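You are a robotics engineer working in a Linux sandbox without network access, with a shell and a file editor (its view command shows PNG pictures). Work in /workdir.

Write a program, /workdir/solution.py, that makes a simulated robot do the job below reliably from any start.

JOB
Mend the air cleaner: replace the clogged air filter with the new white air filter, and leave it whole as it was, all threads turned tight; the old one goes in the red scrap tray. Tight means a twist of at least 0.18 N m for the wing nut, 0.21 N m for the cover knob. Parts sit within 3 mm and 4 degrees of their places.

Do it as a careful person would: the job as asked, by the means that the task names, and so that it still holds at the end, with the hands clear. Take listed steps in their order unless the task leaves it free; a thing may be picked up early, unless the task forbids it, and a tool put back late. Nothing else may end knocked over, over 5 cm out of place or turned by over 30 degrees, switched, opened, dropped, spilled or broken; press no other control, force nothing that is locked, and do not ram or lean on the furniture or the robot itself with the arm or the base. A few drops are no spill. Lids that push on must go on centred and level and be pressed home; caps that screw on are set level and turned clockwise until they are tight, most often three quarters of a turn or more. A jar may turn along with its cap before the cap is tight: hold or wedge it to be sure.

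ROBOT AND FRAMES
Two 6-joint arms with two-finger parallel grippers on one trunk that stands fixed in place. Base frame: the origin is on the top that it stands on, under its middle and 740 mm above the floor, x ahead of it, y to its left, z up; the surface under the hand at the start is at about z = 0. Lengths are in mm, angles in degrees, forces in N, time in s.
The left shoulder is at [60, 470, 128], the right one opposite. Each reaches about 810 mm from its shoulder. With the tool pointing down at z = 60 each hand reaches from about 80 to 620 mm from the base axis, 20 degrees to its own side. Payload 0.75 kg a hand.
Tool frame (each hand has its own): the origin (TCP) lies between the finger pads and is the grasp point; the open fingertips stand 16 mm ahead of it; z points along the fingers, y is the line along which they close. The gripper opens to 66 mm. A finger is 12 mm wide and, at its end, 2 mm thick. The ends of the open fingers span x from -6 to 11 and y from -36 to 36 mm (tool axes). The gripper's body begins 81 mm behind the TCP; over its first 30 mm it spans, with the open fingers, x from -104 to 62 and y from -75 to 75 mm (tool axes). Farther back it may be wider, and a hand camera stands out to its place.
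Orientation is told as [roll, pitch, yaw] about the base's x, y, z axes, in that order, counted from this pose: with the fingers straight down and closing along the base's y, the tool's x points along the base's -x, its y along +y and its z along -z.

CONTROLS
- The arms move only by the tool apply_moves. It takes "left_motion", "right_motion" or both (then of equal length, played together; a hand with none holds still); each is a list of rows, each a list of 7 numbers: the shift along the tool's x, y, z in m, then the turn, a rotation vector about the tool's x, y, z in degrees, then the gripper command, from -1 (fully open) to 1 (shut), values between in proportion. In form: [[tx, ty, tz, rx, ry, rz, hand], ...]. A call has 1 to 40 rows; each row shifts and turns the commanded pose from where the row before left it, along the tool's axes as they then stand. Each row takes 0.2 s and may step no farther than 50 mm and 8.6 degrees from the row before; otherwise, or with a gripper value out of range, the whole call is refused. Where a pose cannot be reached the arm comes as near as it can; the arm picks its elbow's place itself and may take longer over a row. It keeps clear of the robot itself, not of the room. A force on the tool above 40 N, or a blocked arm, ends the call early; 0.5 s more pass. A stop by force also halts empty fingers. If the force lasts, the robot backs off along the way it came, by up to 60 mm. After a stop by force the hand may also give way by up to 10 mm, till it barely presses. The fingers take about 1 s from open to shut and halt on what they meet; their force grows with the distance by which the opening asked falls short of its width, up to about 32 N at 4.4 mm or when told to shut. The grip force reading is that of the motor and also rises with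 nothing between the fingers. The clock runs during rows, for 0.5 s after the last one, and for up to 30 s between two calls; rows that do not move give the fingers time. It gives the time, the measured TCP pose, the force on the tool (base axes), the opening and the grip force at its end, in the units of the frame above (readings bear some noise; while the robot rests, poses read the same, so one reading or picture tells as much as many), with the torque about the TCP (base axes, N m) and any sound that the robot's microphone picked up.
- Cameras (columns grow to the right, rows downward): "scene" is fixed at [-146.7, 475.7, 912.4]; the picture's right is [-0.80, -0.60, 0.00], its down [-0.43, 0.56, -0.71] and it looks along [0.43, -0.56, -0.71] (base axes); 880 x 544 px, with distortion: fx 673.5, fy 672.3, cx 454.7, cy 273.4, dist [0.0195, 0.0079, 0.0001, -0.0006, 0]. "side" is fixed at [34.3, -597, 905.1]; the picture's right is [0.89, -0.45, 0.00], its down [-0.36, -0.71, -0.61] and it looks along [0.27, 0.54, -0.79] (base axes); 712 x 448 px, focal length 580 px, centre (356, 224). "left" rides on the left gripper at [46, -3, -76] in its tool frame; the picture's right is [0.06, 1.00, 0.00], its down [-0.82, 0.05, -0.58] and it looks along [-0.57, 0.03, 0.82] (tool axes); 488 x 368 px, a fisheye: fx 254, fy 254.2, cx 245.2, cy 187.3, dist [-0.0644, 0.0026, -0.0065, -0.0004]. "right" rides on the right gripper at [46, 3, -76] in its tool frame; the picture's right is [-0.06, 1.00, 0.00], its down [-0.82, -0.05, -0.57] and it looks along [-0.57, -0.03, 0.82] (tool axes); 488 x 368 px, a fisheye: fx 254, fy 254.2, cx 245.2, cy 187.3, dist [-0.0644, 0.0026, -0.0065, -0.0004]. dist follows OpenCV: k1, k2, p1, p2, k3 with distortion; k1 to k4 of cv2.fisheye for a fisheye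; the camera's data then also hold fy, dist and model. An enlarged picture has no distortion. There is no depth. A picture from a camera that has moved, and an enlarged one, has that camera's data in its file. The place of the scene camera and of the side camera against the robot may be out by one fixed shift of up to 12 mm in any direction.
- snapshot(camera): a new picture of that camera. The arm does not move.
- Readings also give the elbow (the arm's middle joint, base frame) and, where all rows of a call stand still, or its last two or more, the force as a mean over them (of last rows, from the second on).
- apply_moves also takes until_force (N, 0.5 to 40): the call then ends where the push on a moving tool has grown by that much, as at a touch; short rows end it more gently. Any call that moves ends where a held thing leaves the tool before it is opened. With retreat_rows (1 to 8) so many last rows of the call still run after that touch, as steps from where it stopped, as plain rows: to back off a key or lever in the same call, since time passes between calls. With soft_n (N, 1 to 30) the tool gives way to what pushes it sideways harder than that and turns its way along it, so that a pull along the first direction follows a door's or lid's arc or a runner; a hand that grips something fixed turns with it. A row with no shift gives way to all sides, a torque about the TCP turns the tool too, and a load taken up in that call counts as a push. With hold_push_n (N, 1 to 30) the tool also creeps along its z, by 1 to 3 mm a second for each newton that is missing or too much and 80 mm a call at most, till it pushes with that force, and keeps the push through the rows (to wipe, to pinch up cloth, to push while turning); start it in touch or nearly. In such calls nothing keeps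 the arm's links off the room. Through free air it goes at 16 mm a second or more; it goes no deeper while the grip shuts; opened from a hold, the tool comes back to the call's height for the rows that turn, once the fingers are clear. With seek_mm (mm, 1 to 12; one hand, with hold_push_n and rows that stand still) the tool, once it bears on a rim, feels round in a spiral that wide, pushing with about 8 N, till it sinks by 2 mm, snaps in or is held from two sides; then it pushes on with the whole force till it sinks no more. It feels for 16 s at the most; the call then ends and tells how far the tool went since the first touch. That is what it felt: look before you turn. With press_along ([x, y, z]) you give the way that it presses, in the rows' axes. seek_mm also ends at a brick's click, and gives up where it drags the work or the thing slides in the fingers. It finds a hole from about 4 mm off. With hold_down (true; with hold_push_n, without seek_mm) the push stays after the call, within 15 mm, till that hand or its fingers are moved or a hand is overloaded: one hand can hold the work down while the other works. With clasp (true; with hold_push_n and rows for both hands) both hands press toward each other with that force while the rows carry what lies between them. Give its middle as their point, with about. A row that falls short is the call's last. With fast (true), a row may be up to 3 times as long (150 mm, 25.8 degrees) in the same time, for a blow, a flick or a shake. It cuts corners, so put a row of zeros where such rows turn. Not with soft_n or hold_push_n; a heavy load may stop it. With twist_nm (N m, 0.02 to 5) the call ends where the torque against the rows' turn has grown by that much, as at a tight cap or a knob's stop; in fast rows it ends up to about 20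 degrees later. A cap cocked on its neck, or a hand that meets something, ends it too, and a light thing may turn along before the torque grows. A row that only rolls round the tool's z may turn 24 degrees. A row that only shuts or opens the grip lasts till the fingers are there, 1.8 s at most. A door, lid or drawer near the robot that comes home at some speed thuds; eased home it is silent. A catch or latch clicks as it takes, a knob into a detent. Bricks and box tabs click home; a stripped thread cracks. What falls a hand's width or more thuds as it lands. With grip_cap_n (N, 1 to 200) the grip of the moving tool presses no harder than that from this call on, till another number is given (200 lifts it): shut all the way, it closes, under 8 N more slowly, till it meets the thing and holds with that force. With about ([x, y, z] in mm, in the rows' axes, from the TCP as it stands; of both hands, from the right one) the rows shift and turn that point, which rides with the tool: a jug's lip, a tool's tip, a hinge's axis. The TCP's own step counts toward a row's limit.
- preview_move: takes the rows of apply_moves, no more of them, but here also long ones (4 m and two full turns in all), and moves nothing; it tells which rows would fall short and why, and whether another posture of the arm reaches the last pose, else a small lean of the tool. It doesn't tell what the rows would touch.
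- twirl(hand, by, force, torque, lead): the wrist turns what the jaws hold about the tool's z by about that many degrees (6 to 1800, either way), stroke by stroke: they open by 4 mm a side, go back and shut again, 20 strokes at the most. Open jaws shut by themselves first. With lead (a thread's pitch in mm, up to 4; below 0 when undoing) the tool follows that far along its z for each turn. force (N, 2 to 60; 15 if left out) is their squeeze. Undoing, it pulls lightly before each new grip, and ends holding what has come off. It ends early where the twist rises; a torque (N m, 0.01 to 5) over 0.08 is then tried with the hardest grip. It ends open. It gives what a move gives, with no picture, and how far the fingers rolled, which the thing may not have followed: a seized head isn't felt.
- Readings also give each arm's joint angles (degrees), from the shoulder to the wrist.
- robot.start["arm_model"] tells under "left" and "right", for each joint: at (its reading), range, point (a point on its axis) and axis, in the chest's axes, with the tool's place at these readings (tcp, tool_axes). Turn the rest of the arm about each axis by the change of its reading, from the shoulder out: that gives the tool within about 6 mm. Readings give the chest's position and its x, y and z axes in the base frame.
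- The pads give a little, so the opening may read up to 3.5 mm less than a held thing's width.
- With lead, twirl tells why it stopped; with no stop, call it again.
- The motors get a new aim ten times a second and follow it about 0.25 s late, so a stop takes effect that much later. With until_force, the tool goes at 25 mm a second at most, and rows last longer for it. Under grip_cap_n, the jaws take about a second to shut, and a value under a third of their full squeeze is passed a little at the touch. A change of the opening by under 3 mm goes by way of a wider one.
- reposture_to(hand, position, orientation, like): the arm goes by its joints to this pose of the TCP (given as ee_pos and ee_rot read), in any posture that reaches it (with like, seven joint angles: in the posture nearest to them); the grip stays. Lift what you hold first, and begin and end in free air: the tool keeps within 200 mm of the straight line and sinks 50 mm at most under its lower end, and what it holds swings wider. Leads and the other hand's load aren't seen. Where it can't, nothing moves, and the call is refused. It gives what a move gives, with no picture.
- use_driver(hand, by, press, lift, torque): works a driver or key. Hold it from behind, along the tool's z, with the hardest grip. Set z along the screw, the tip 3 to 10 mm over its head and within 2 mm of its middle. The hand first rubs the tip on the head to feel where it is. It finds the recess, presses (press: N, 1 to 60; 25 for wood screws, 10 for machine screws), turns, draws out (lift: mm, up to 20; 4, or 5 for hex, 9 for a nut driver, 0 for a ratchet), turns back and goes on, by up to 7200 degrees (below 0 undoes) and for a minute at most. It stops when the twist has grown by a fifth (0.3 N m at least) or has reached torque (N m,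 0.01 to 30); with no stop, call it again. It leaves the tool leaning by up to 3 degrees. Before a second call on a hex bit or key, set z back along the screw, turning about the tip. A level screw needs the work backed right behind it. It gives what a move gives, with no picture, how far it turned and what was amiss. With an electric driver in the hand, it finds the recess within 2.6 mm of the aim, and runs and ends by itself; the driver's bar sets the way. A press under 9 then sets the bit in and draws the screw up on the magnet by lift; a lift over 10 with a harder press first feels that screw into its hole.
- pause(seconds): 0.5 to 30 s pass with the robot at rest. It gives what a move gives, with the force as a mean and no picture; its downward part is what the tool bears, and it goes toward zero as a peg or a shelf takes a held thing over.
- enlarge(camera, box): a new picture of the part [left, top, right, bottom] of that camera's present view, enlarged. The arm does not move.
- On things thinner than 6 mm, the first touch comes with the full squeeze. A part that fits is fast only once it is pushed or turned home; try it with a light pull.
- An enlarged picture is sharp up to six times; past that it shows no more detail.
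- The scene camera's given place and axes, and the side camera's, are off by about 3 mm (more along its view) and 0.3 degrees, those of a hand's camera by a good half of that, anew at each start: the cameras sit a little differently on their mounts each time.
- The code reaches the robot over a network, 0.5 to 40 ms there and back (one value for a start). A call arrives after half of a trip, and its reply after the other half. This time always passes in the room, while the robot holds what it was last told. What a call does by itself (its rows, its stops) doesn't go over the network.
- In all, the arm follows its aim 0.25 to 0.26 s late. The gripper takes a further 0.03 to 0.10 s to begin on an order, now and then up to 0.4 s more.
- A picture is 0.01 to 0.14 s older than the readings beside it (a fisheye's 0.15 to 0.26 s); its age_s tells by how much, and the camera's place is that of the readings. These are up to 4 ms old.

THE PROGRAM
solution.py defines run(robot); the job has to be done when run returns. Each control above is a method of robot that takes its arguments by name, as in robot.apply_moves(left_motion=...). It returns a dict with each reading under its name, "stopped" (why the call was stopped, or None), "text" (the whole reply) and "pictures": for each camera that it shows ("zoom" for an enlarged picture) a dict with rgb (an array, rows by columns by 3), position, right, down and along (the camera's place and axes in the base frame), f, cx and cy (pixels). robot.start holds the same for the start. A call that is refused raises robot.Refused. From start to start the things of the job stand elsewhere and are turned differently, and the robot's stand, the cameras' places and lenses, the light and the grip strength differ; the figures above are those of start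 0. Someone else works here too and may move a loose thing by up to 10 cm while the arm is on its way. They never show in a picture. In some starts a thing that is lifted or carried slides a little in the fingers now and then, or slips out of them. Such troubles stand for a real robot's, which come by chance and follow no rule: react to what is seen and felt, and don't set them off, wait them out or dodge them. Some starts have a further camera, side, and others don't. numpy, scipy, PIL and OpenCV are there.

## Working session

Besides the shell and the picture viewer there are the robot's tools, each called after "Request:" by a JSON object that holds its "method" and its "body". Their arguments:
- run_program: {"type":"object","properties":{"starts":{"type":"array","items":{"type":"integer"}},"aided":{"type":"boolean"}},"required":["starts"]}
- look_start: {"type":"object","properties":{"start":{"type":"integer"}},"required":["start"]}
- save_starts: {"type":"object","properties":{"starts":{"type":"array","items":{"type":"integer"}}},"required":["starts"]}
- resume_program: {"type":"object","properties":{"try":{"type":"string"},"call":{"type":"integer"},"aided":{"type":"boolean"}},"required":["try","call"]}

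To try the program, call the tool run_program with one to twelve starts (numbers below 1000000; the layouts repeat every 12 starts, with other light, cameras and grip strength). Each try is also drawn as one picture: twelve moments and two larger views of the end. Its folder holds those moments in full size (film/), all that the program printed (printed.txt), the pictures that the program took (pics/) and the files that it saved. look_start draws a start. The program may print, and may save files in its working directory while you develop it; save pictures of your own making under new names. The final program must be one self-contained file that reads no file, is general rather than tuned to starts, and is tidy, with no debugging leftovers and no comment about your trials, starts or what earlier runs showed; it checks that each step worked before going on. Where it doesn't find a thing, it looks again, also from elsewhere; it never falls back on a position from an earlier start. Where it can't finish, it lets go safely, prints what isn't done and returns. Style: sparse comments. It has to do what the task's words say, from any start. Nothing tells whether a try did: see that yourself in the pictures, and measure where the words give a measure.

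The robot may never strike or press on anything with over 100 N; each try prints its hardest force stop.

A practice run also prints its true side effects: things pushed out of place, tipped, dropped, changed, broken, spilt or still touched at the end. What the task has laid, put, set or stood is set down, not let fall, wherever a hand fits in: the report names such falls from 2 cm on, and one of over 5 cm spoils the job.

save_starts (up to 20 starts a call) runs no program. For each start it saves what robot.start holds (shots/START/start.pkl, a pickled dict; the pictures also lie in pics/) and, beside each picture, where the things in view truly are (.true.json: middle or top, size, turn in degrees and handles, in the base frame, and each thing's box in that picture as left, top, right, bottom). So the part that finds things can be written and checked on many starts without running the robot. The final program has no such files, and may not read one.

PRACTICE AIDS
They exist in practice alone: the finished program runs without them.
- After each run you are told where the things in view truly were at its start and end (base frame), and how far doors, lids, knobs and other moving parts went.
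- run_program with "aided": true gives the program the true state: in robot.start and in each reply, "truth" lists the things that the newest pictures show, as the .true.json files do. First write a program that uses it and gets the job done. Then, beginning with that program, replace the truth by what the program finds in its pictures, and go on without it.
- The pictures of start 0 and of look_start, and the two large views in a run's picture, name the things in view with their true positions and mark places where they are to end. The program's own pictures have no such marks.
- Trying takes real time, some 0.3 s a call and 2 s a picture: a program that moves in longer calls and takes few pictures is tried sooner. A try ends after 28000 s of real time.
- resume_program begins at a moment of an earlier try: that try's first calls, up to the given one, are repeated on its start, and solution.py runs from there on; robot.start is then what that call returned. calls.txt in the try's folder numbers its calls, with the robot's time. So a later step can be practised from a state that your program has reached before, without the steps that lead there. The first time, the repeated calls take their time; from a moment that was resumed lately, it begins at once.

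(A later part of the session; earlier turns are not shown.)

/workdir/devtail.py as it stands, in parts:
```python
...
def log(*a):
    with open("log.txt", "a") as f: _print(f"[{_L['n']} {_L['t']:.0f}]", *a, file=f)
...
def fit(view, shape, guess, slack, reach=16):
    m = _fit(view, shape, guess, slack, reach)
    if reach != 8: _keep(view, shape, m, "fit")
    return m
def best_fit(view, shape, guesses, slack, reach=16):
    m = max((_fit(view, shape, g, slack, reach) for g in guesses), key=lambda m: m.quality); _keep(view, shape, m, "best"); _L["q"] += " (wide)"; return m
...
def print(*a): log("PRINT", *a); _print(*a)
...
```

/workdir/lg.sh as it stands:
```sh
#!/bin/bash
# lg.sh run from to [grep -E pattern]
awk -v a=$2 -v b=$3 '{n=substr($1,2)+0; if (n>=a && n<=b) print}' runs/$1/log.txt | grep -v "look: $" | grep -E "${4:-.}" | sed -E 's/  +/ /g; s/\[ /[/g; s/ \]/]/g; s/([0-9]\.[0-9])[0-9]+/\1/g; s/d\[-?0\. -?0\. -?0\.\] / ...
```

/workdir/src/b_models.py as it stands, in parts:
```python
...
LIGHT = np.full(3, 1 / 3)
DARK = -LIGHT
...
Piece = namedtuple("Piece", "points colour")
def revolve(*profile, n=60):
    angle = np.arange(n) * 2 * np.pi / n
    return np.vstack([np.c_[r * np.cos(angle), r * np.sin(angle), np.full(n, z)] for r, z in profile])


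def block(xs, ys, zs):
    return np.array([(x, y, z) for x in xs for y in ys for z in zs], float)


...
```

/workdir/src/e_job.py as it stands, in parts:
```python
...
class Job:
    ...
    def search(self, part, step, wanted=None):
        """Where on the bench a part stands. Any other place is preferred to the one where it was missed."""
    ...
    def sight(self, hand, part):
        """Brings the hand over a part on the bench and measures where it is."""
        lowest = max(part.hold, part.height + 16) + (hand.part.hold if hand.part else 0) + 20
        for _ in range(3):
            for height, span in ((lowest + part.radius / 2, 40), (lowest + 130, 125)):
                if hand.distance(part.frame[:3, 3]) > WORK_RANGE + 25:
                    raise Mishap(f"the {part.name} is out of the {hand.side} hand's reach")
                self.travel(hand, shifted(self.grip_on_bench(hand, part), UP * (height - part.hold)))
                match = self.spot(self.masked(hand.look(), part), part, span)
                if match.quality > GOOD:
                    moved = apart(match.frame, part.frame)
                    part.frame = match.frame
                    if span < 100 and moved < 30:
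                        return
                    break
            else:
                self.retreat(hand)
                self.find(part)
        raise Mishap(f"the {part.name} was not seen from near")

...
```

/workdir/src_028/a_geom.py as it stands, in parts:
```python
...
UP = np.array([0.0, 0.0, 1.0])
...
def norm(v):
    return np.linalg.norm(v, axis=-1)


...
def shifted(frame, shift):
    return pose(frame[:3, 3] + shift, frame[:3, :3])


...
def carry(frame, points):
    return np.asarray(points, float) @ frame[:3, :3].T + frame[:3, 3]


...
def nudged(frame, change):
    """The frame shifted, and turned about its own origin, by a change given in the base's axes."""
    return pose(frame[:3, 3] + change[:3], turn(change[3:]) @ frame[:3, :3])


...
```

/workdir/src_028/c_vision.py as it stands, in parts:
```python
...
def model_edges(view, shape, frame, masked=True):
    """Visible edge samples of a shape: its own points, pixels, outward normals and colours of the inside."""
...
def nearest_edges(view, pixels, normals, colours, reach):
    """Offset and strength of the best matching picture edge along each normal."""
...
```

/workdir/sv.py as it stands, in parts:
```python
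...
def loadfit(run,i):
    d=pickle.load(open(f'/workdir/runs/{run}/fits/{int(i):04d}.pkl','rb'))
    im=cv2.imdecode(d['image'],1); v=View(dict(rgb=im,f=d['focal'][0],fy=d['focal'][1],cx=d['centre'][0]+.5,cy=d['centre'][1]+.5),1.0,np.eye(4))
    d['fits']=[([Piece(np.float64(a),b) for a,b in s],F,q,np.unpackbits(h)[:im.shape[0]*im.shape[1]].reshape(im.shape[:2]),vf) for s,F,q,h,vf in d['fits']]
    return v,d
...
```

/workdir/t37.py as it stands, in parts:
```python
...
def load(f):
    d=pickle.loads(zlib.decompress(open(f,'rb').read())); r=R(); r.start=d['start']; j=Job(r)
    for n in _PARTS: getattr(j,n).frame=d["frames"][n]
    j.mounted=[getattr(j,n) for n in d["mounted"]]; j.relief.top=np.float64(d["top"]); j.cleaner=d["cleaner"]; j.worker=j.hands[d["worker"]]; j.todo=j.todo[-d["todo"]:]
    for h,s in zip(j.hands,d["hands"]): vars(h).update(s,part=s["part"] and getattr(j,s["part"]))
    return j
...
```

View /workdir/pics/m.png

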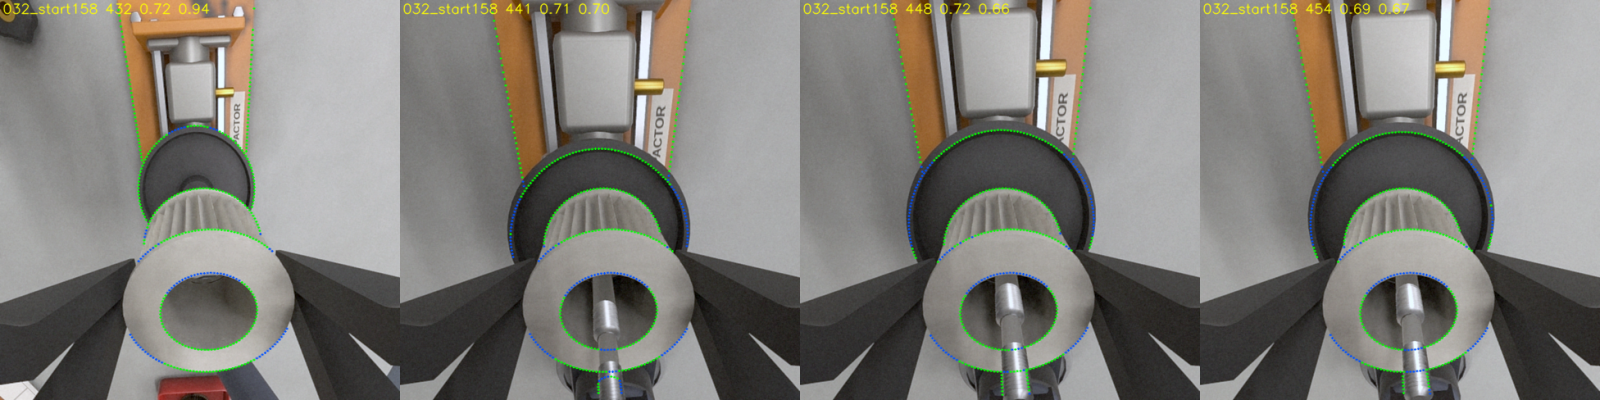

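```bash
cd /workdir; cat dv.py; cat > t41.py <<'E'
from sv import *
import re
# measure the inner edge of the rim
for run,i in (('032_start158',432),('032_start158',423)):
    v,d=loadfit(run,i); s,F,q,h,vf=d['fits'][-1]; v.hidden=h; v.frame=vf; print(len(s),q)
    for z in (78,72):
      for r in np.arange(38,44,.5):
        p,px,n,c=model_edges(v,[Piece(revolve((r,z)),DARK if z==78 else LIGHT)],F)
        o,st=nearest_edges(v,px,n,c,3)
        print(z,r,len(p),np.median(o).round(2),np.median(st).round(1),np.mean((abs(o)<1)&(st>1.5)).round(2))
E
python3 t41.py; for r in runs/031_start1*; do echo $r; grep -h "observe.*held" $r/log.txt | sed -E 's/.* q([0-9]+) .*held \[ *([-0-9.]+) +([-0-9.]+) +([0-9]+).*/\1@\4/' | tr '\n' ' '; echo; done
```

```text
import glob,json,pickle,sys,time
_src=''.join(open(f).read() for f in sorted(glob.glob('/workdir/src/*.py')))
exec(_src)
from PIL import Image
from lib import loadpic, rpy2R
np.set_printoptions(precision=2,suppress=True,linewidth=170)
def overlay(view,items,scale=1.0):
    hidden=view.hidden
    im=(255*(np.clip(view.image,0,255)/255)**.75).astype(np.uint8); im[hidden>0,2]=120
    im=cv2.resize(im,None,fx=scale,fy=scale,interpolation=cv2.INTER_CUBIC)
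    for shape,frame in items:
        p,px,n,c=model_edges(view,shape,frame)
        if not len(p): continue
        o,s=nearest_edges(view,px,n,c,3)
        for u,oo,ss in zip(px,o,s):
            cv2.circle(im,tuple(int(x) for x in ((u+.5)*scale-.5)*8),7,(0,255,0) if abs(oo)<1 and ss>1.5 else (0,80,255),-1,cv2.LINE_AA,3)
    return im
def sheet(ims,cols=4,h=400,out='/workdir/pics/m.png'):
    ims=[cv2.resize(i,(int(i.shape[1]*h/i.shape[0]),h),interpolation=cv2.INTER_AREA) if i.shape[0]!=h else i for i in ims]
    w=max(i.shape[1] for i in ims); cols=min(cols,len(ims))
    W=np.zeros((h*((len(ims)+cols-1)//cols),w*cols,3),np.uint8)
    for j,i in enumerate(ims): W[j//cols*h:j//cols*h+h,j%cols*w:j%cols*w+i.shape[1]]=i
    Image.fromarray(W).save(out)
def vload(f,g):
    p=loadpic(f); return View(p,g,camera_pose(p))
def show(F): return f'{F[:3,3]} {turn_vector(F[:3,:3])}'
6 0.9432624113475178
78 38.0 58 -1.24 0.0 0.0
78 38.5 59 -2.22 0.0 0.0
78 39.0 61 -2.73 0.0 0.0
78 39.5 62 -5.25 0.0 0.0
78 40.0 63 -2.91 0.0 0.0
78 40.5 63 2.65 14.9 0.0
78 41.0 65 1.76 15.1 0.0
78 41.5 66 0.84 15.1 0.94
78 42.0 67 -0.09 14.9 1.0
78 42.5 68 -1.04 15.0 0.46
78 43.0 69 -1.95 17.4 0.0
78 43.5 71 2.47 23.2 0.01
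72 38.0 57 -0.96 2.0 0.35
72 38.5 59 -0.92 2.1 0.31
72 39.0 60 2.67 7.3 0.02
72 39.5 61 1.77 7.2 0.0
72 40.0 62 0.88 7.3 0.73
72 40.5 64 -0.01 7.4 0.98
72 41.0 64 -0.9 7.2 0.56
72 41.5 65 -1.76 7.1 0.0
72 42.0 66 -2.2 5.3 0.0
72 42.5 67 1.14 0.9 0.0
72 43.0 69 1.46 0.0 0.0
72 43.5 70 0.52 0.0 0.04
6 0.9305555555555556
78 38.0 59 -2.63 0.0 0.0
78 38.5 60 -2.63 0.0 0.0
78 39.0 61 -2.71 0.0 0.0
78 39.5 62 -3.03 0.0 0.0
78 40.0 62 -1.87 0.0 0.0
78 40.5 63 2.51 14.8 0.0
78 41.0 64 1.63 14.6 0.02
78 41.5 66 0.77 14.6 0.95
78 42.0 67 -0.08 14.0 1.0
78 42.5 68 -0.95 14.7 0.6
78 43.0 70 -1.78 19.1 0.0
78 43.5 70 2.29 20.4 0.0
72 38.0 58 -0.51 2.0 0.43
72 38.5 59 -0.38 2.5 0.25
72 39.0 60 2.55 6.8 0.0
72 39.5 61 1.75 6.7 0.0
72 40.0 61 0.95 7.0 0.7
72 40.5 62 0.1 6.8 1.0
72 41.0 64 -0.72 6.7 0.73
72 41.5 65 -1.6 6.8 0.02
72 42.0 65 -2.41 6.8 0.0
72 42.5 66 -2.53 3.3 0.0
72 43.0 67 1.1 0.3 0.01
72 43.5 69 0.33 0.0 0.06
runs/031_start156
94@199 94@179 95@88 94@198 95@179 90@200 92@178 90@178 92@198 92@178 93@93 88@201 88@178 
runs/031_start157
93@197 93@178 95@87 92@89 95@195 96@180 95@179 93@198 91@180 92@179 93@179 93@178 
runs/031_start158
79@197 78@180 57@89 58@89 55@87 59@89 59@87 59@90 57@88 57@89 56@88 55@90 54@88 56@90 62@89 78@195 77@178 61@88 61@89 59@87 62@90 65@88 62@90 63@89 61@88 66@88 64@89 62@88 66@89 64@91 67@87 73@88 75@89 77@187 77@180 68@89 67@89 69@88 70@88 79@193 78@179 61@88 60@88 63@88 94@198 95@179 91@203 91@178 100@201 100@178 100@94 100@93 88@203 84@178 90@179 92@178 
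runs/031_start159
90@197 91@179 88@87 90@87 93@195 92@178 88@203 88@180 100@201 100@179 97@96 97@94 85@195 90@178 90@179 
runs/031_start160
93@198 92@180 96@88 96@88 94@88 93@197 92@179 91@199 91@178 93@203 94@179 92@92 94@94 85@201 88@178 
runs/031_start161
93@201 93@180 87@88 86@88 86@89 95@196 95@178 95@179 94@176 95@179 91@197 92@179 93@202 94@178 90@94 90@93 91@94 90@201 89@178 87@180 
runs/031_start162
94@189 93@180 86@87 88@88 95@182 95@179 94@179 90@186 86@178 90@178 99@198 97@180 91@93 92@92 91@93 89@186 92@178 91@177 93@180 91@178 
runs/031_start163
94@189 93@179 87@88 94@197 94@179 90@199 91@181 100@200 94@180 91@96 88@198 89@178 
runs/031_start164
93@196 94@179 91@88 94@200 95@179 91@199 92@180 94@200 94@180 92@94 93@95 92@95 92@92 83@202 88@175 89@179 
runs/031_start165
92@198 93@179 95@88 93@89 96@89 94@197 95@180 95@178 95@178 95@196 94@179 93@201 94@180 92@93 92@94 92@201 93@180 90@179 
runs/031_start166
94@190 93@180 91@87 88@86 95@197 94@178 94@178 95@179 94@179 87@189 88@178 89@178 88@179 89@182 100@199 96@180 94@180 87@93 91@92 95@94 93@100 89@188 88@183 
runs/031_start167
93@198 93@180 94@88 94@197 95@181 95@178 90@198 91@178 90@178 91@195 92@178 90@95 91@94 93@201 87@179 
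```

```bash
cd /workdir; W=200 ./lg.sh 031_start158 0 1300 "observe|inspect|> (take|put|inst|remove|scrap)" | awk 'NR<75' | cut -c1-150; python3 sv.py 031_start158 423 429 438 565
```

```text
[11 11] observe: err [11.8 14.2 -1.3 -0.5 -4.1 -2.9] q78 (wide)
[18 19] observe: err [11.9 13.3 -2.4 -0.8 -3.9 -2.9] q80
[25 26] observe: err [12.2 13.5 -2.2 -1.0 -4.1 -2.9] q80
[26 26] > remove cover knob
[26 26] > take_off cover knob
[32 31] observe: err [11.9 13.2 -2.3 -0.6 -4.2 -2.8] q87
[32 31] inspect: cover knob [-0. 0.1 159.9] tilt [-0.1 -0.8] yaw 28.2 q82 
[43 47] observe: err [12.3 12.6 -2.6 -0.9 -3.8 -2.1] q91
[43 47] inspect: cover knob [-0.0 0.0 161.2] tilt [0.4 1.4] yaw -45.1 q88 
[50 59] observe: err [11.9 12.8 -2.7 -0.9 -3.8 -2.2] q90
[50 59] inspect: cover knob [-0.1 0.0 162.1] tilt [0.8 1.4] yaw -105.3 q88 
[57 70] observe: err [12.0 12.9 -2.4 -0.9 -3.8 -2.2] q90
[57 70] inspect: cover knob [-0.1 0.0 162.9] tilt [0.9 1.3] yaw -164.9 q88 
[63 80] observe: err [12.1 12.8 -2.6 -1.0 -3.9 -2.2] q90
[63 80] inspect: cover knob [-0.1 0.0 163.7] tilt [0.7 1.3] yaw 135.0 q87 
[70 92] observe: err [12.2 12.8 -2.8 -0.9 -3.8 -2.2] q91
[70 92] inspect: cover knob [-0.2 0.0 164.5] tilt [1.0 1.3] yaw 74.8 q90 
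[77 103] observe: err [12.0 12.7 -2.6 -0.9 -3.8 -2.3] q90
[77 103] inspect: cover knob [-0.1 0.0 165.4] tilt [1.0 1.2] yaw 14.9 q90 
[83 113] observe: err [11.9 12.9 -2.7 -0.9 -3.8 -2.3] q89
[83 113] inspect: cover knob [-0.1 -0.0 166.3] tilt [1.0 1.3] yaw -45.2 q88 
[89 123] observe: err [12.2 12.8 -2.6 -0.9 -3.8 -2.3] q90
[89 123] inspect: cover knob [0.1 0.2 166.4] tilt [0.9 1.5] yaw -104.6 q89 
[97 136] observe: err [12.0 12.7 -2.3 -0.9 -3.8 -2.3] q90
[97 136] inspect: cover knob [0.1 -0.1 166.6] tilt [0.9 1.3] yaw -164.5 q90 
[103 146] observe: err [12.2 12.8 -2.6 -0.9 -3.8 -2.4] q88
[103 146] inspect: cover knob [0.1 -0.0 166.5] tilt [0.9 1.2] yaw 135.3 q87 
[126 178] > remove cover
[126 178] > take_off cover
[132 184] observe: err [11.7 13.8 -2.1 -0.7 -4.2 -2.5] q90
[132 184] inspect: cover [0.2 0.9 72.1] tilt [-0.1 -0.6] yaw 2.0 q84 
[157 220] > remove wing nut
[157 220] > take_off wing nut
[163 227] observe: err [11.9 13.9 -3.1 -0.8 -4.1 -2.5] q88
[163 227] inspect: wing nut [0. -0.2 135.6] tilt [-0.1 -0.0] yaw 90.0 q96 (best of 2) 
[173 241] observe: err [11.7 12.0 -2.7 -0.8 -3.8 -2.0] q88
[173 241] inspect: wing nut [-0.0 0.0 135.1] tilt [0.1 0.0] yaw 50.6 q92 (best of 2) 
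[181 252] observe: err [11.6 12.0 -2.6 -0.8 -3.8 -1.9] q92
[181 252] inspect: wing nut [-0.0 -0.0 135.7] tilt [-0.4 0.6] yaw -105.6 q92 
[191 266] observe: err [11.7 12.0 -2.9 -0.8 -3.8 -2.0] q91
[191 266] inspect: wing nut [-0.0 -0.0 136.3] tilt [-0.0 -0.2] yaw 75.7 q85 
[198 275] observe: err [11.8 12.0 -3.1 -0.8 -3.8 -1.9] q93
[198 275] inspect: wing nut [-0.0 -0.1 136.8] tilt [-0.1 -0.1] yaw -104.7 q94 
[206 286] observe: err [11.7 12.2 -2.9 -0.7 -3.8 -1.9] q92
[206 286] inspect: wing nut [-0.0 0.0 137.7] tilt [-0.1 0.0] yaw 74.7 q96 
[213 295] observe: err [11.8 12.3 -2.9 -0.7 -3.9 -2.0] q91
[213 295] inspect: wing nut [-0.0 0.0 138.4] tilt [0.0 0.3] yaw -105.1 q100 
[219 303] observe: err [11.7 12.1 -2.8 -0.8 -3.9 -2.0] q92
[219 303] inspect: wing nut [-0.0 0.0 139.0] tilt [0.1 0.2] yaw 75.3 q96 
[228 316] observe: err [11.7 12.0 -2.7 -0.8 -3.8 -2.0] q92
[228 316] inspect: wing nut [-0.0 -0.0 139.2] tilt [-0.2 0.2] yaw -105.2 q93 
[234 324] observe: err [11.8 12.0 -2.9 -0.7 -3.9 -2.1] q94
[234 324] inspect: wing nut [-0.0 -0.0 140.0] tilt [0.2 -0.1] yaw 76.0 q96 
[241 333] observe: err [11.6 12.1 -2.8 -0.8 -3.8 -2.1] q92
[241 333] inspect: wing nut [-0.0 0. 140.6] tilt [-0.0 0.1] yaw -104.8 q92 
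[247 341] observe: err [11.6 12.3 -2.9 -0.7 -3.9 -2.0] q90
[247 341] inspect: wing nut [-0.0 -0.0 141.2] tilt [0.0 -0.2] yaw 75.2 q97 
[253 349] observe: err [11.7 12.0 -2.8 -0.8 -3.9 -2.0] q92
[253 349] inspect: wing nut [-0.0 0.1 142.1] tilt [-0.0 0.2] yaw -105.4 q97 
[263 362] observe: err [11.7 12. -2.9 -0.8 -3.8 -2.0] q93
[263 362] inspect: wing nut [-0.0 0.2 142.0] tilt [-0.1 0.2] yaw 75.2 q98 
[270 372] observe: err [11.8 12.1 -2.8 -0.8 -3.8 -2.0] q93
[270 372] inspect: wing nut [-0.1 0.3 142.1] tilt [0.0 0.0] yaw -103.9 q98 
[293 404] > remove filter plate
[293 404] > take_off filter plate
[299 412] observe: err [11.2 6.9 -0.5 0.6 -4.3 -2.6] q66
[299 412] inspect: filter plate [-0.2 -4.7 124.8] tilt [0.2 -0.9] yaw -0.1 q86 
[321 444] > scrap clogged filter
[321 444] > take_off clogged filter
[327 451] observe: err [11.2 7.5 -0.2 0.5 -4.5 -2.6] q66
[327 451] inspect: clogged filter [0.3 -2.9 74.9] tilt [-0.4 -1.5] yaw 0.0 q93 
[401 556] > install new filter
[417 580] > put_on new filter
[423 587] observe: err [10.2 9.8 -1.6 -0.1 -4.8 -3.2] q79 held [-2.9 -0.0 197.2] tilt [-0.7 0.6] yaw 60.7
```

View /workdir/pics/m.png

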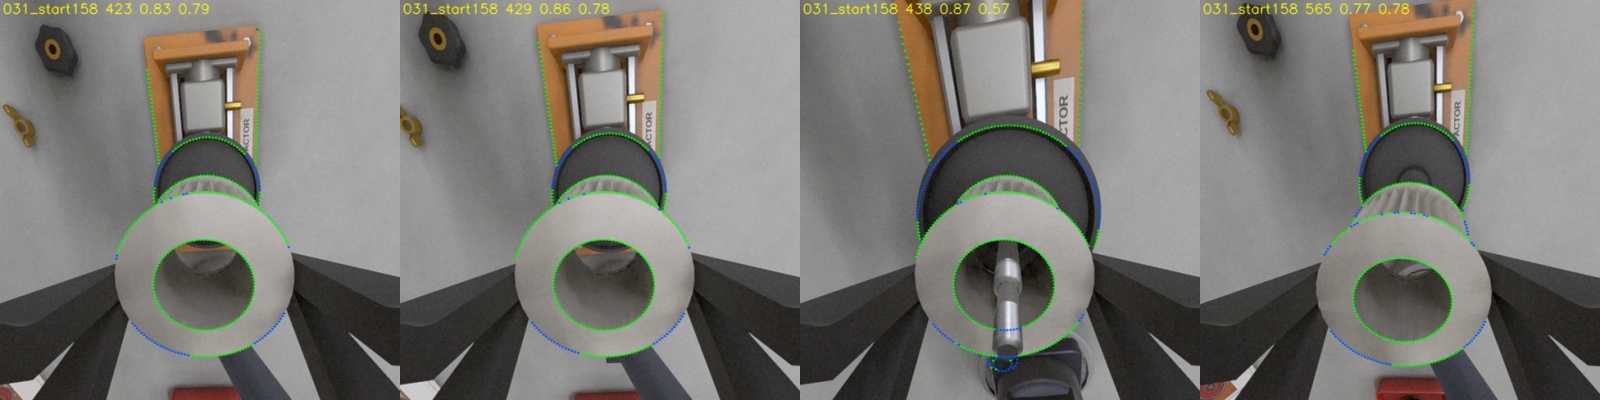

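```bash
cd /workdir; cat > t42.py <<'E'
from sv import *
import re,os,pickle
# dataset of cleaner views
rng=np.random.default_rng(0); out=[]
for run in sorted(os.listdir('runs')):
    if run[:3] not in ('025','028','031'): continue
    L=open(f'runs/{run}/log.txt').read().split('\n'); step=''
    first=True
    for l in L:
        m=re.search(r'> (take_off|put_on|install|undo) (\S+ ?\S*)',l)
        if m: step=m.group(1)+' '+m.group(2); first=True
        m=re.search(r'observe: err.* q(\d+) view (\d+)(.*)',l)
        if m:
            held='held' in l
            if held or (first and 'undo' not in step) or rng.random()<.05:
                z=float(re.search(r'held \[\s*(\S+)\s+(\S+)\s+([\d.]+)',l).group(3)) if held else 0
                out.append((run,int(m.group(2)),step+(' high' if z>150 else ' low' if held else ' empty'),int(m.group(1))))
            first=False
pickle.dump(out,open('obs.pkl','wb'))
import collections
c=collections.defaultdict(list)
for r,i,s,q in out:c[s].append(q)
for s,q in c.items(): print(s,len(q),np.percentile(q,[0,2,10,50,100]))
print([(r,i,s,q) for r,i,s,q in out if q<76 and '158' not in r])
E
python3 t42.py
```

```text
 empty 39 [75.   75.76 78.   80.   84.  ]
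take_off cover knob empty 36 [83.  83.  85.5 88.  93. ]
undo right cover empty 21 [90. 90. 90. 92. 95.]
take_off cover empty 36 [85.  86.4 88.  90.  94. ]
take_off wing nut empty 36 [85. 85. 86. 90. 92.]
undo right wing empty 16 [90. 90. 90. 91. 93.]
take_off filter plate empty 42 [66.   79.94 86.   88.   92.  ]
take_off clogged filter empty 35 [66.   80.28 89.   91.   94.  ]
put_on new filter high 76 [77.  77.  84.5 93.  94. ]
put_on new filter low 102 [54.   55.02 59.   88.   97.  ]
put_on filter plate high 107 [91. 92. 93. 94. 96.]
put_on wing nut high 109 [85. 86. 88. 91. 95.]
put_on cover high 74 [ 79.  91.  92.  95. 100.]
put_on cover low 81 [ 87.   88.8  91.   93.  100. ]
put_on cover knob high 96 [82.  83.9 86.  89.  93. ]
put_on wing nut empty 23 [84.  84.  84.2 89.  95. ]
put_on cover empty 2 [88.   88.06 88.3  89.5  91.  ]
put_on cover knob empty 16 [81.  81.  81.  84.5 94. ]
put_on new filter empty 1 [92. 92. 92. 92. 92.]
undo left cover empty 6 [87.  87.1 87.5 88.  89. ]
undo left wing empty 7 [83.   83.36 84.8  87.   92.  ]
install wing nut empty 2 [90.   90.02 90.1  90.5  91.  ]
put_on filter plate empty 2 [92.   92.02 92.1  92.5  93.  ]
[('031_start160', 11, ' empty', 75)]
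```

```bash
cd /workdir; cat > t43.py <<'E'
from sv import *
import collections
obs=pickle.load(open('obs.pkl','rb')); rng=np.random.default_rng(1)
RIM=Piece(revolve((42,78)),DARK)
by=collections.defaultdict(list)
for o in obs: by[o[2]].append(o)
for s in (' empty','take_off cover knob empty','take_off cover empty','take_off wing nut empty','take_off filter plate empty','take_off clogged filter empty','put_on new filter high','put_on new filter low','put_on filter plate high','put_on wing nut high','put_on cover high','put_on cover low','put_on cover knob high'):
    res=collections.defaultdict(list); q0=[]
    items=[o for o in by[s] if '158' not in o[0]]
    for k in rng.permutation(len(items))[:14]:
        run,i,_,q=items[k]; v,d=loadfit(run,i)
        fits=[f for f in d['fits'] if len(f[0][0].points)==8 and len(f[0])>3]
        sh,F,qq,h,vf=max(fits,key=lambda f:f[2]); v.hidden=h; v.frame=vf
        new=sh[:4]+[RIM]+sh[4:]; held='empty' not in s
        m=fit(v,new,F,(3,3,3,1,1,1),6); q0.append((qq,m.quality,norm(carry(m.frame,UP*150)-carry(F,UP*150))))
        for t in range(5):
            g=nudged(F,np.r_[rng.normal(0,3,2),rng.normal(0,1.5),rng.normal(0,.4,3)])
            for name,shape,reach in (('old',sh,6 if held else 12),('new',new,6 if held else 12),('new12',new,12 if held else 18)):
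                m=fit(v,shape,g,(3,3,3,1,1,1),reach)
                res[name].append((norm((carry(m.frame,UP*150)-carry(F,UP*150))[:2]),m.quality))
    print(s,'q old/new/shift',np.mean(q0,0),np.max(q0,0)[2].round(2))
    for n,r in res.items():
        r=np.array(r); bad=r[:,0]>2.5
        print('    ',n,'bad',bad.sum(),'of',len(r),'max q of bad',r[bad,1].max().round(2) if bad.any() else '-','min q good',r[~bad,1].min().round(2),'median err',np.median(r[:,0]).round(2))
E
time python3 t43.py
```

```text
 empty q old/new/shift [0.81 0.81 0.01] 0.03
     old bad 7 of 70 max q of bad 0.37 min q good 0.75 median err 0.0
     new bad 6 of 70 max q of bad 0.36 min q good 0.5 median err 0.01
     new12 bad 5 of 70 max q of bad 0.39 min q good 0.76 median err 0.01
take_off cover knob empty q old/new/shift [0.88 0.89 0.02] 0.03
     old bad 3 of 70 max q of bad 0.4 min q good 0.84 median err 0.01
     new bad 2 of 70 max q of bad 0.36 min q good 0.56 median err 0.02
     new12 bad 0 of 70 max q of bad - min q good 0.85 median err 0.02
take_off cover empty q old/new/shift [0.9  0.92 0.06] 0.14
     old bad 17 of 70 max q of bad 0.76 min q good 0.88 median err 0.03
     new bad 15 of 70 max q of bad 0.68 min q good 0.63 median err 0.05
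     new12 bad 9 of 70 max q of bad 0.68 min q good 0.88 median err 0.05
take_off wing nut empty q old/new/shift [0.89 0.91 0.06] 0.11
     old bad 1 of 70 max q of bad 0.5 min q good 0.85 median err 0.01
     new bad 1 of 70 max q of bad 0.44 min q good 0.88 median err 0.02
     new12 bad 0 of 70 max q of bad - min q good 0.88 median err 0.02
take_off filter plate empty q old/new/shift [0.88 0.91 0.1 ] 0.25
     old bad 17 of 70 max q of bad 0.69 min q good 0.79 median err 0.03
     new bad 8 of 70 max q of bad 0.79 min q good 0.79 median err 0.08
     new12 bad 0 of 70 max q of bad - min q good 0.88 median err 0.07
take_off clogged filter empty q old/new/shift [0.91 0.93 0.14] 0.51
     old bad 5 of 70 max q of bad 0.76 min q good 0.87 median err 0.02
     new bad 13 of 70 max q of bad 0.78 min q good 0.82 median err 0.12
     new12 bad 4 of 70 max q of bad 0.52 min q good 0.92 median err 0.1
put_on new filter high q old/new/shift [0.93 0.95 0.09] 0.32
     old bad 42 of 70 max q of bad 0.86 min q good 0.91 median err 3.24
     new bad 30 of 70 max q of bad 0.67 min q good 0.94 median err 0.24
     new12 bad 11 of 70 max q of bad 0.64 min q good 0.94 median err 0.1
put_on new filter low q old/new/shift [0.91 0.94 0.11] 0.84
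     old bad 48 of 70 max q of bad 0.72 min q good 0.42 median err 3.97
     new bad 53 of 70 max q of bad 0.85 min q good 0.27 median err 3.94
     new12 bad 35 of 70 max q of bad 0.83 min q good 0.44 median err 2.52
put_on filter plate high q old/new/shift [0.94 0.96 0.05] 0.09
     old bad 25 of 70 max q of bad 0.65 min q good 0.39 median err 0.03
     new bad 26 of 70 max q of bad 0.57 min q good 0.28 median err 0.04
     new12 bad 4 of 70 max q of bad 0.51 min q good 0.94 median err 0.02
put_on wing nut high q old/new/shift [0.91 0.93 0.04] 0.06
     old bad 27 of 70 max q of bad 0.57 min q good 0.48 median err 0.02
     new bad 26 of 70 max q of bad 0.5 min q good 0.43 median err 0.03
     new12 bad 1 of 70 max q of bad 0.49 min q good 0.9 median err 0.02
put_on cover high q old/new/shift [0.95 0.96 0.1 ] 0.28
     old bad 38 of 70 max q of bad 1.0 min q good 0.92 median err 3.08
     new bad 33 of 70 max q of bad 1.0 min q good 0.92 median err 1.65
     new12 bad 21 of 70 max q of bad 1.0 min q good 0.92 median err 0.36
put_on cover low q old/new/shift [0.93 0.94 0.12] 0.3
     old bad 43 of 70 max q of bad 1.0 min q good 0.77 median err 3.55
     new bad 42 of 70 max q of bad 1.0 min q good 0.92 median err 3.66
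     new12 bad 26 of 70 max q of bad 1.0 min q good 0.92 median err 0.38
put_on cover knob high q old/new/shift [0.89 0.9  0.01] 0.02
     old bad 35 of 70 max q of bad 0.59 min q good 0.52 median err 2.68
     new bad 34 of 70 max q of bad 0.55 min q good 0.51 median err 2.2
     new12 bad 4 of 70 max q of bad 0.42 min q good 0.58 median err 0.01
real	1m27.195s
user	1m26.825s
sys	0m0.076s
```

```bash
cd /workdir; python3 - <<'E'
s=open('t43.py').read()
a=s.index("            for name,shape,reach"); b=s.index("    print(s,'q old")
s=s[:a]+'''            m=fit(v,new,g,(3,3,3,1,1,1),6 if held else 12)
            for name,st,reach in (('4/8',4,8),('5/12',5,12)):
                mm=m
                if m.quality<.88:
                    o=best_fit(v,new,[shifted(g,off) for off in block((-st,0,st),(-st,0,st),[0])],(3,3,3,1,1,1),reach)
                    mm=o if o.quality>m.quality+.04 else m
                res[name].append((norm((carry(mm.frame,UP*150)-carry(F,UP*150))[:2]),mm.quality))
'''+s[b:]
s=s.replace("range(5)","range(3)").replace("[:14]","[:12]")
open('t44.py','w').write(s)
E
time python3 t44.py
```

```text
 empty q old/new/shift [0.81 0.81 0.02] 0.03
     4/8 bad 1 of 36 max q of bad 0.44 min q good 0.76 median err 0.01
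     5/12 bad 0 of 36 max q of bad - min q good 0.76 median err 0.01
take_off cover knob empty q old/new/shift [0.88 0.89 0.02] 0.03
     4/8 bad 0 of 36 max q of bad - min q good 0.83 median err 0.02
     5/12 bad 0 of 36 max q of bad - min q good 0.83 median err 0.02
take_off cover empty q old/new/shift [0.9  0.92 0.04] 0.09
     4/8 bad 3 of 36 max q of bad 0.66 min q good 0.88 median err 0.04
     5/12 bad 0 of 36 max q of bad - min q good 0.88 median err 0.03
take_off wing nut empty q old/new/shift [0.89 0.91 0.07] 0.21
     4/8 bad 0 of 36 max q of bad - min q good 0.89 median err 0.02
     5/12 bad 0 of 36 max q of bad - min q good 0.89 median err 0.02
take_off filter plate empty q old/new/shift [0.89 0.92 0.06] 0.12
     4/8 bad 1 of 36 max q of bad 0.54 min q good 0.89 median err 0.05
     5/12 bad 0 of 36 max q of bad - min q good 0.89 median err 0.04
take_off clogged filter empty q old/new/shift [0.91 0.93 0.14] 0.51
     4/8 bad 0 of 36 max q of bad - min q good 0.91 median err 0.08
     5/12 bad 0 of 36 max q of bad - min q good 0.91 median err 0.08
put_on new filter high q old/new/shift [0.93 0.95 0.09] 0.16
     4/8 bad 0 of 36 max q of bad - min q good 0.94 median err 0.1
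     5/12 bad 0 of 36 max q of bad - min q good 0.94 median err 0.09
put_on new filter low q old/new/shift [0.92 0.95 0.11] 0.84
     4/8 bad 1 of 36 max q of bad 0.51 min q good 0.83 median err 0.04
     5/12 bad 0 of 36 max q of bad - min q good 0.86 median err 0.04
put_on filter plate high q old/new/shift [0.94 0.96 0.04] 0.08
     4/8 bad 0 of 36 max q of bad - min q good 0.94 median err 0.02
     5/12 bad 0 of 36 max q of bad - min q good 0.94 median err 0.02
put_on wing nut high q old/new/shift [0.9  0.92 0.05] 0.08
     4/8 bad 0 of 36 max q of bad - min q good 0.88 median err 0.02
     5/12 bad 0 of 36 max q of bad - min q good 0.88 median err 0.02
put_on cover high q old/new/shift [0.97 0.98 0.12] 0.28
     4/8 bad 3 of 36 max q of bad 0.95 min q good 0.93 median err 0.16
     5/12 bad 3 of 36 max q of bad 0.95 min q good 0.93 median err 0.15
put_on cover low q old/new/shift [0.94 0.95 0.14] 0.26
     4/8 bad 16 of 36 max q of bad 1.0 min q good 0.93 median err 0.59
     5/12 bad 14 of 36 max q of bad 1.0 min q good 0.93 median err 0.39
put_on cover knob high q old/new/shift [0.89 0.9  0.01] 0.02
     4/8 bad 1 of 36 max q of bad 0.48 min q good 0.57 median err 0.01
     5/12 bad 0 of 36 max q of bad - min q good 0.86 median err 0.01
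real	2m5.428s
user	2m4.970s
sys	0m0.102s
```

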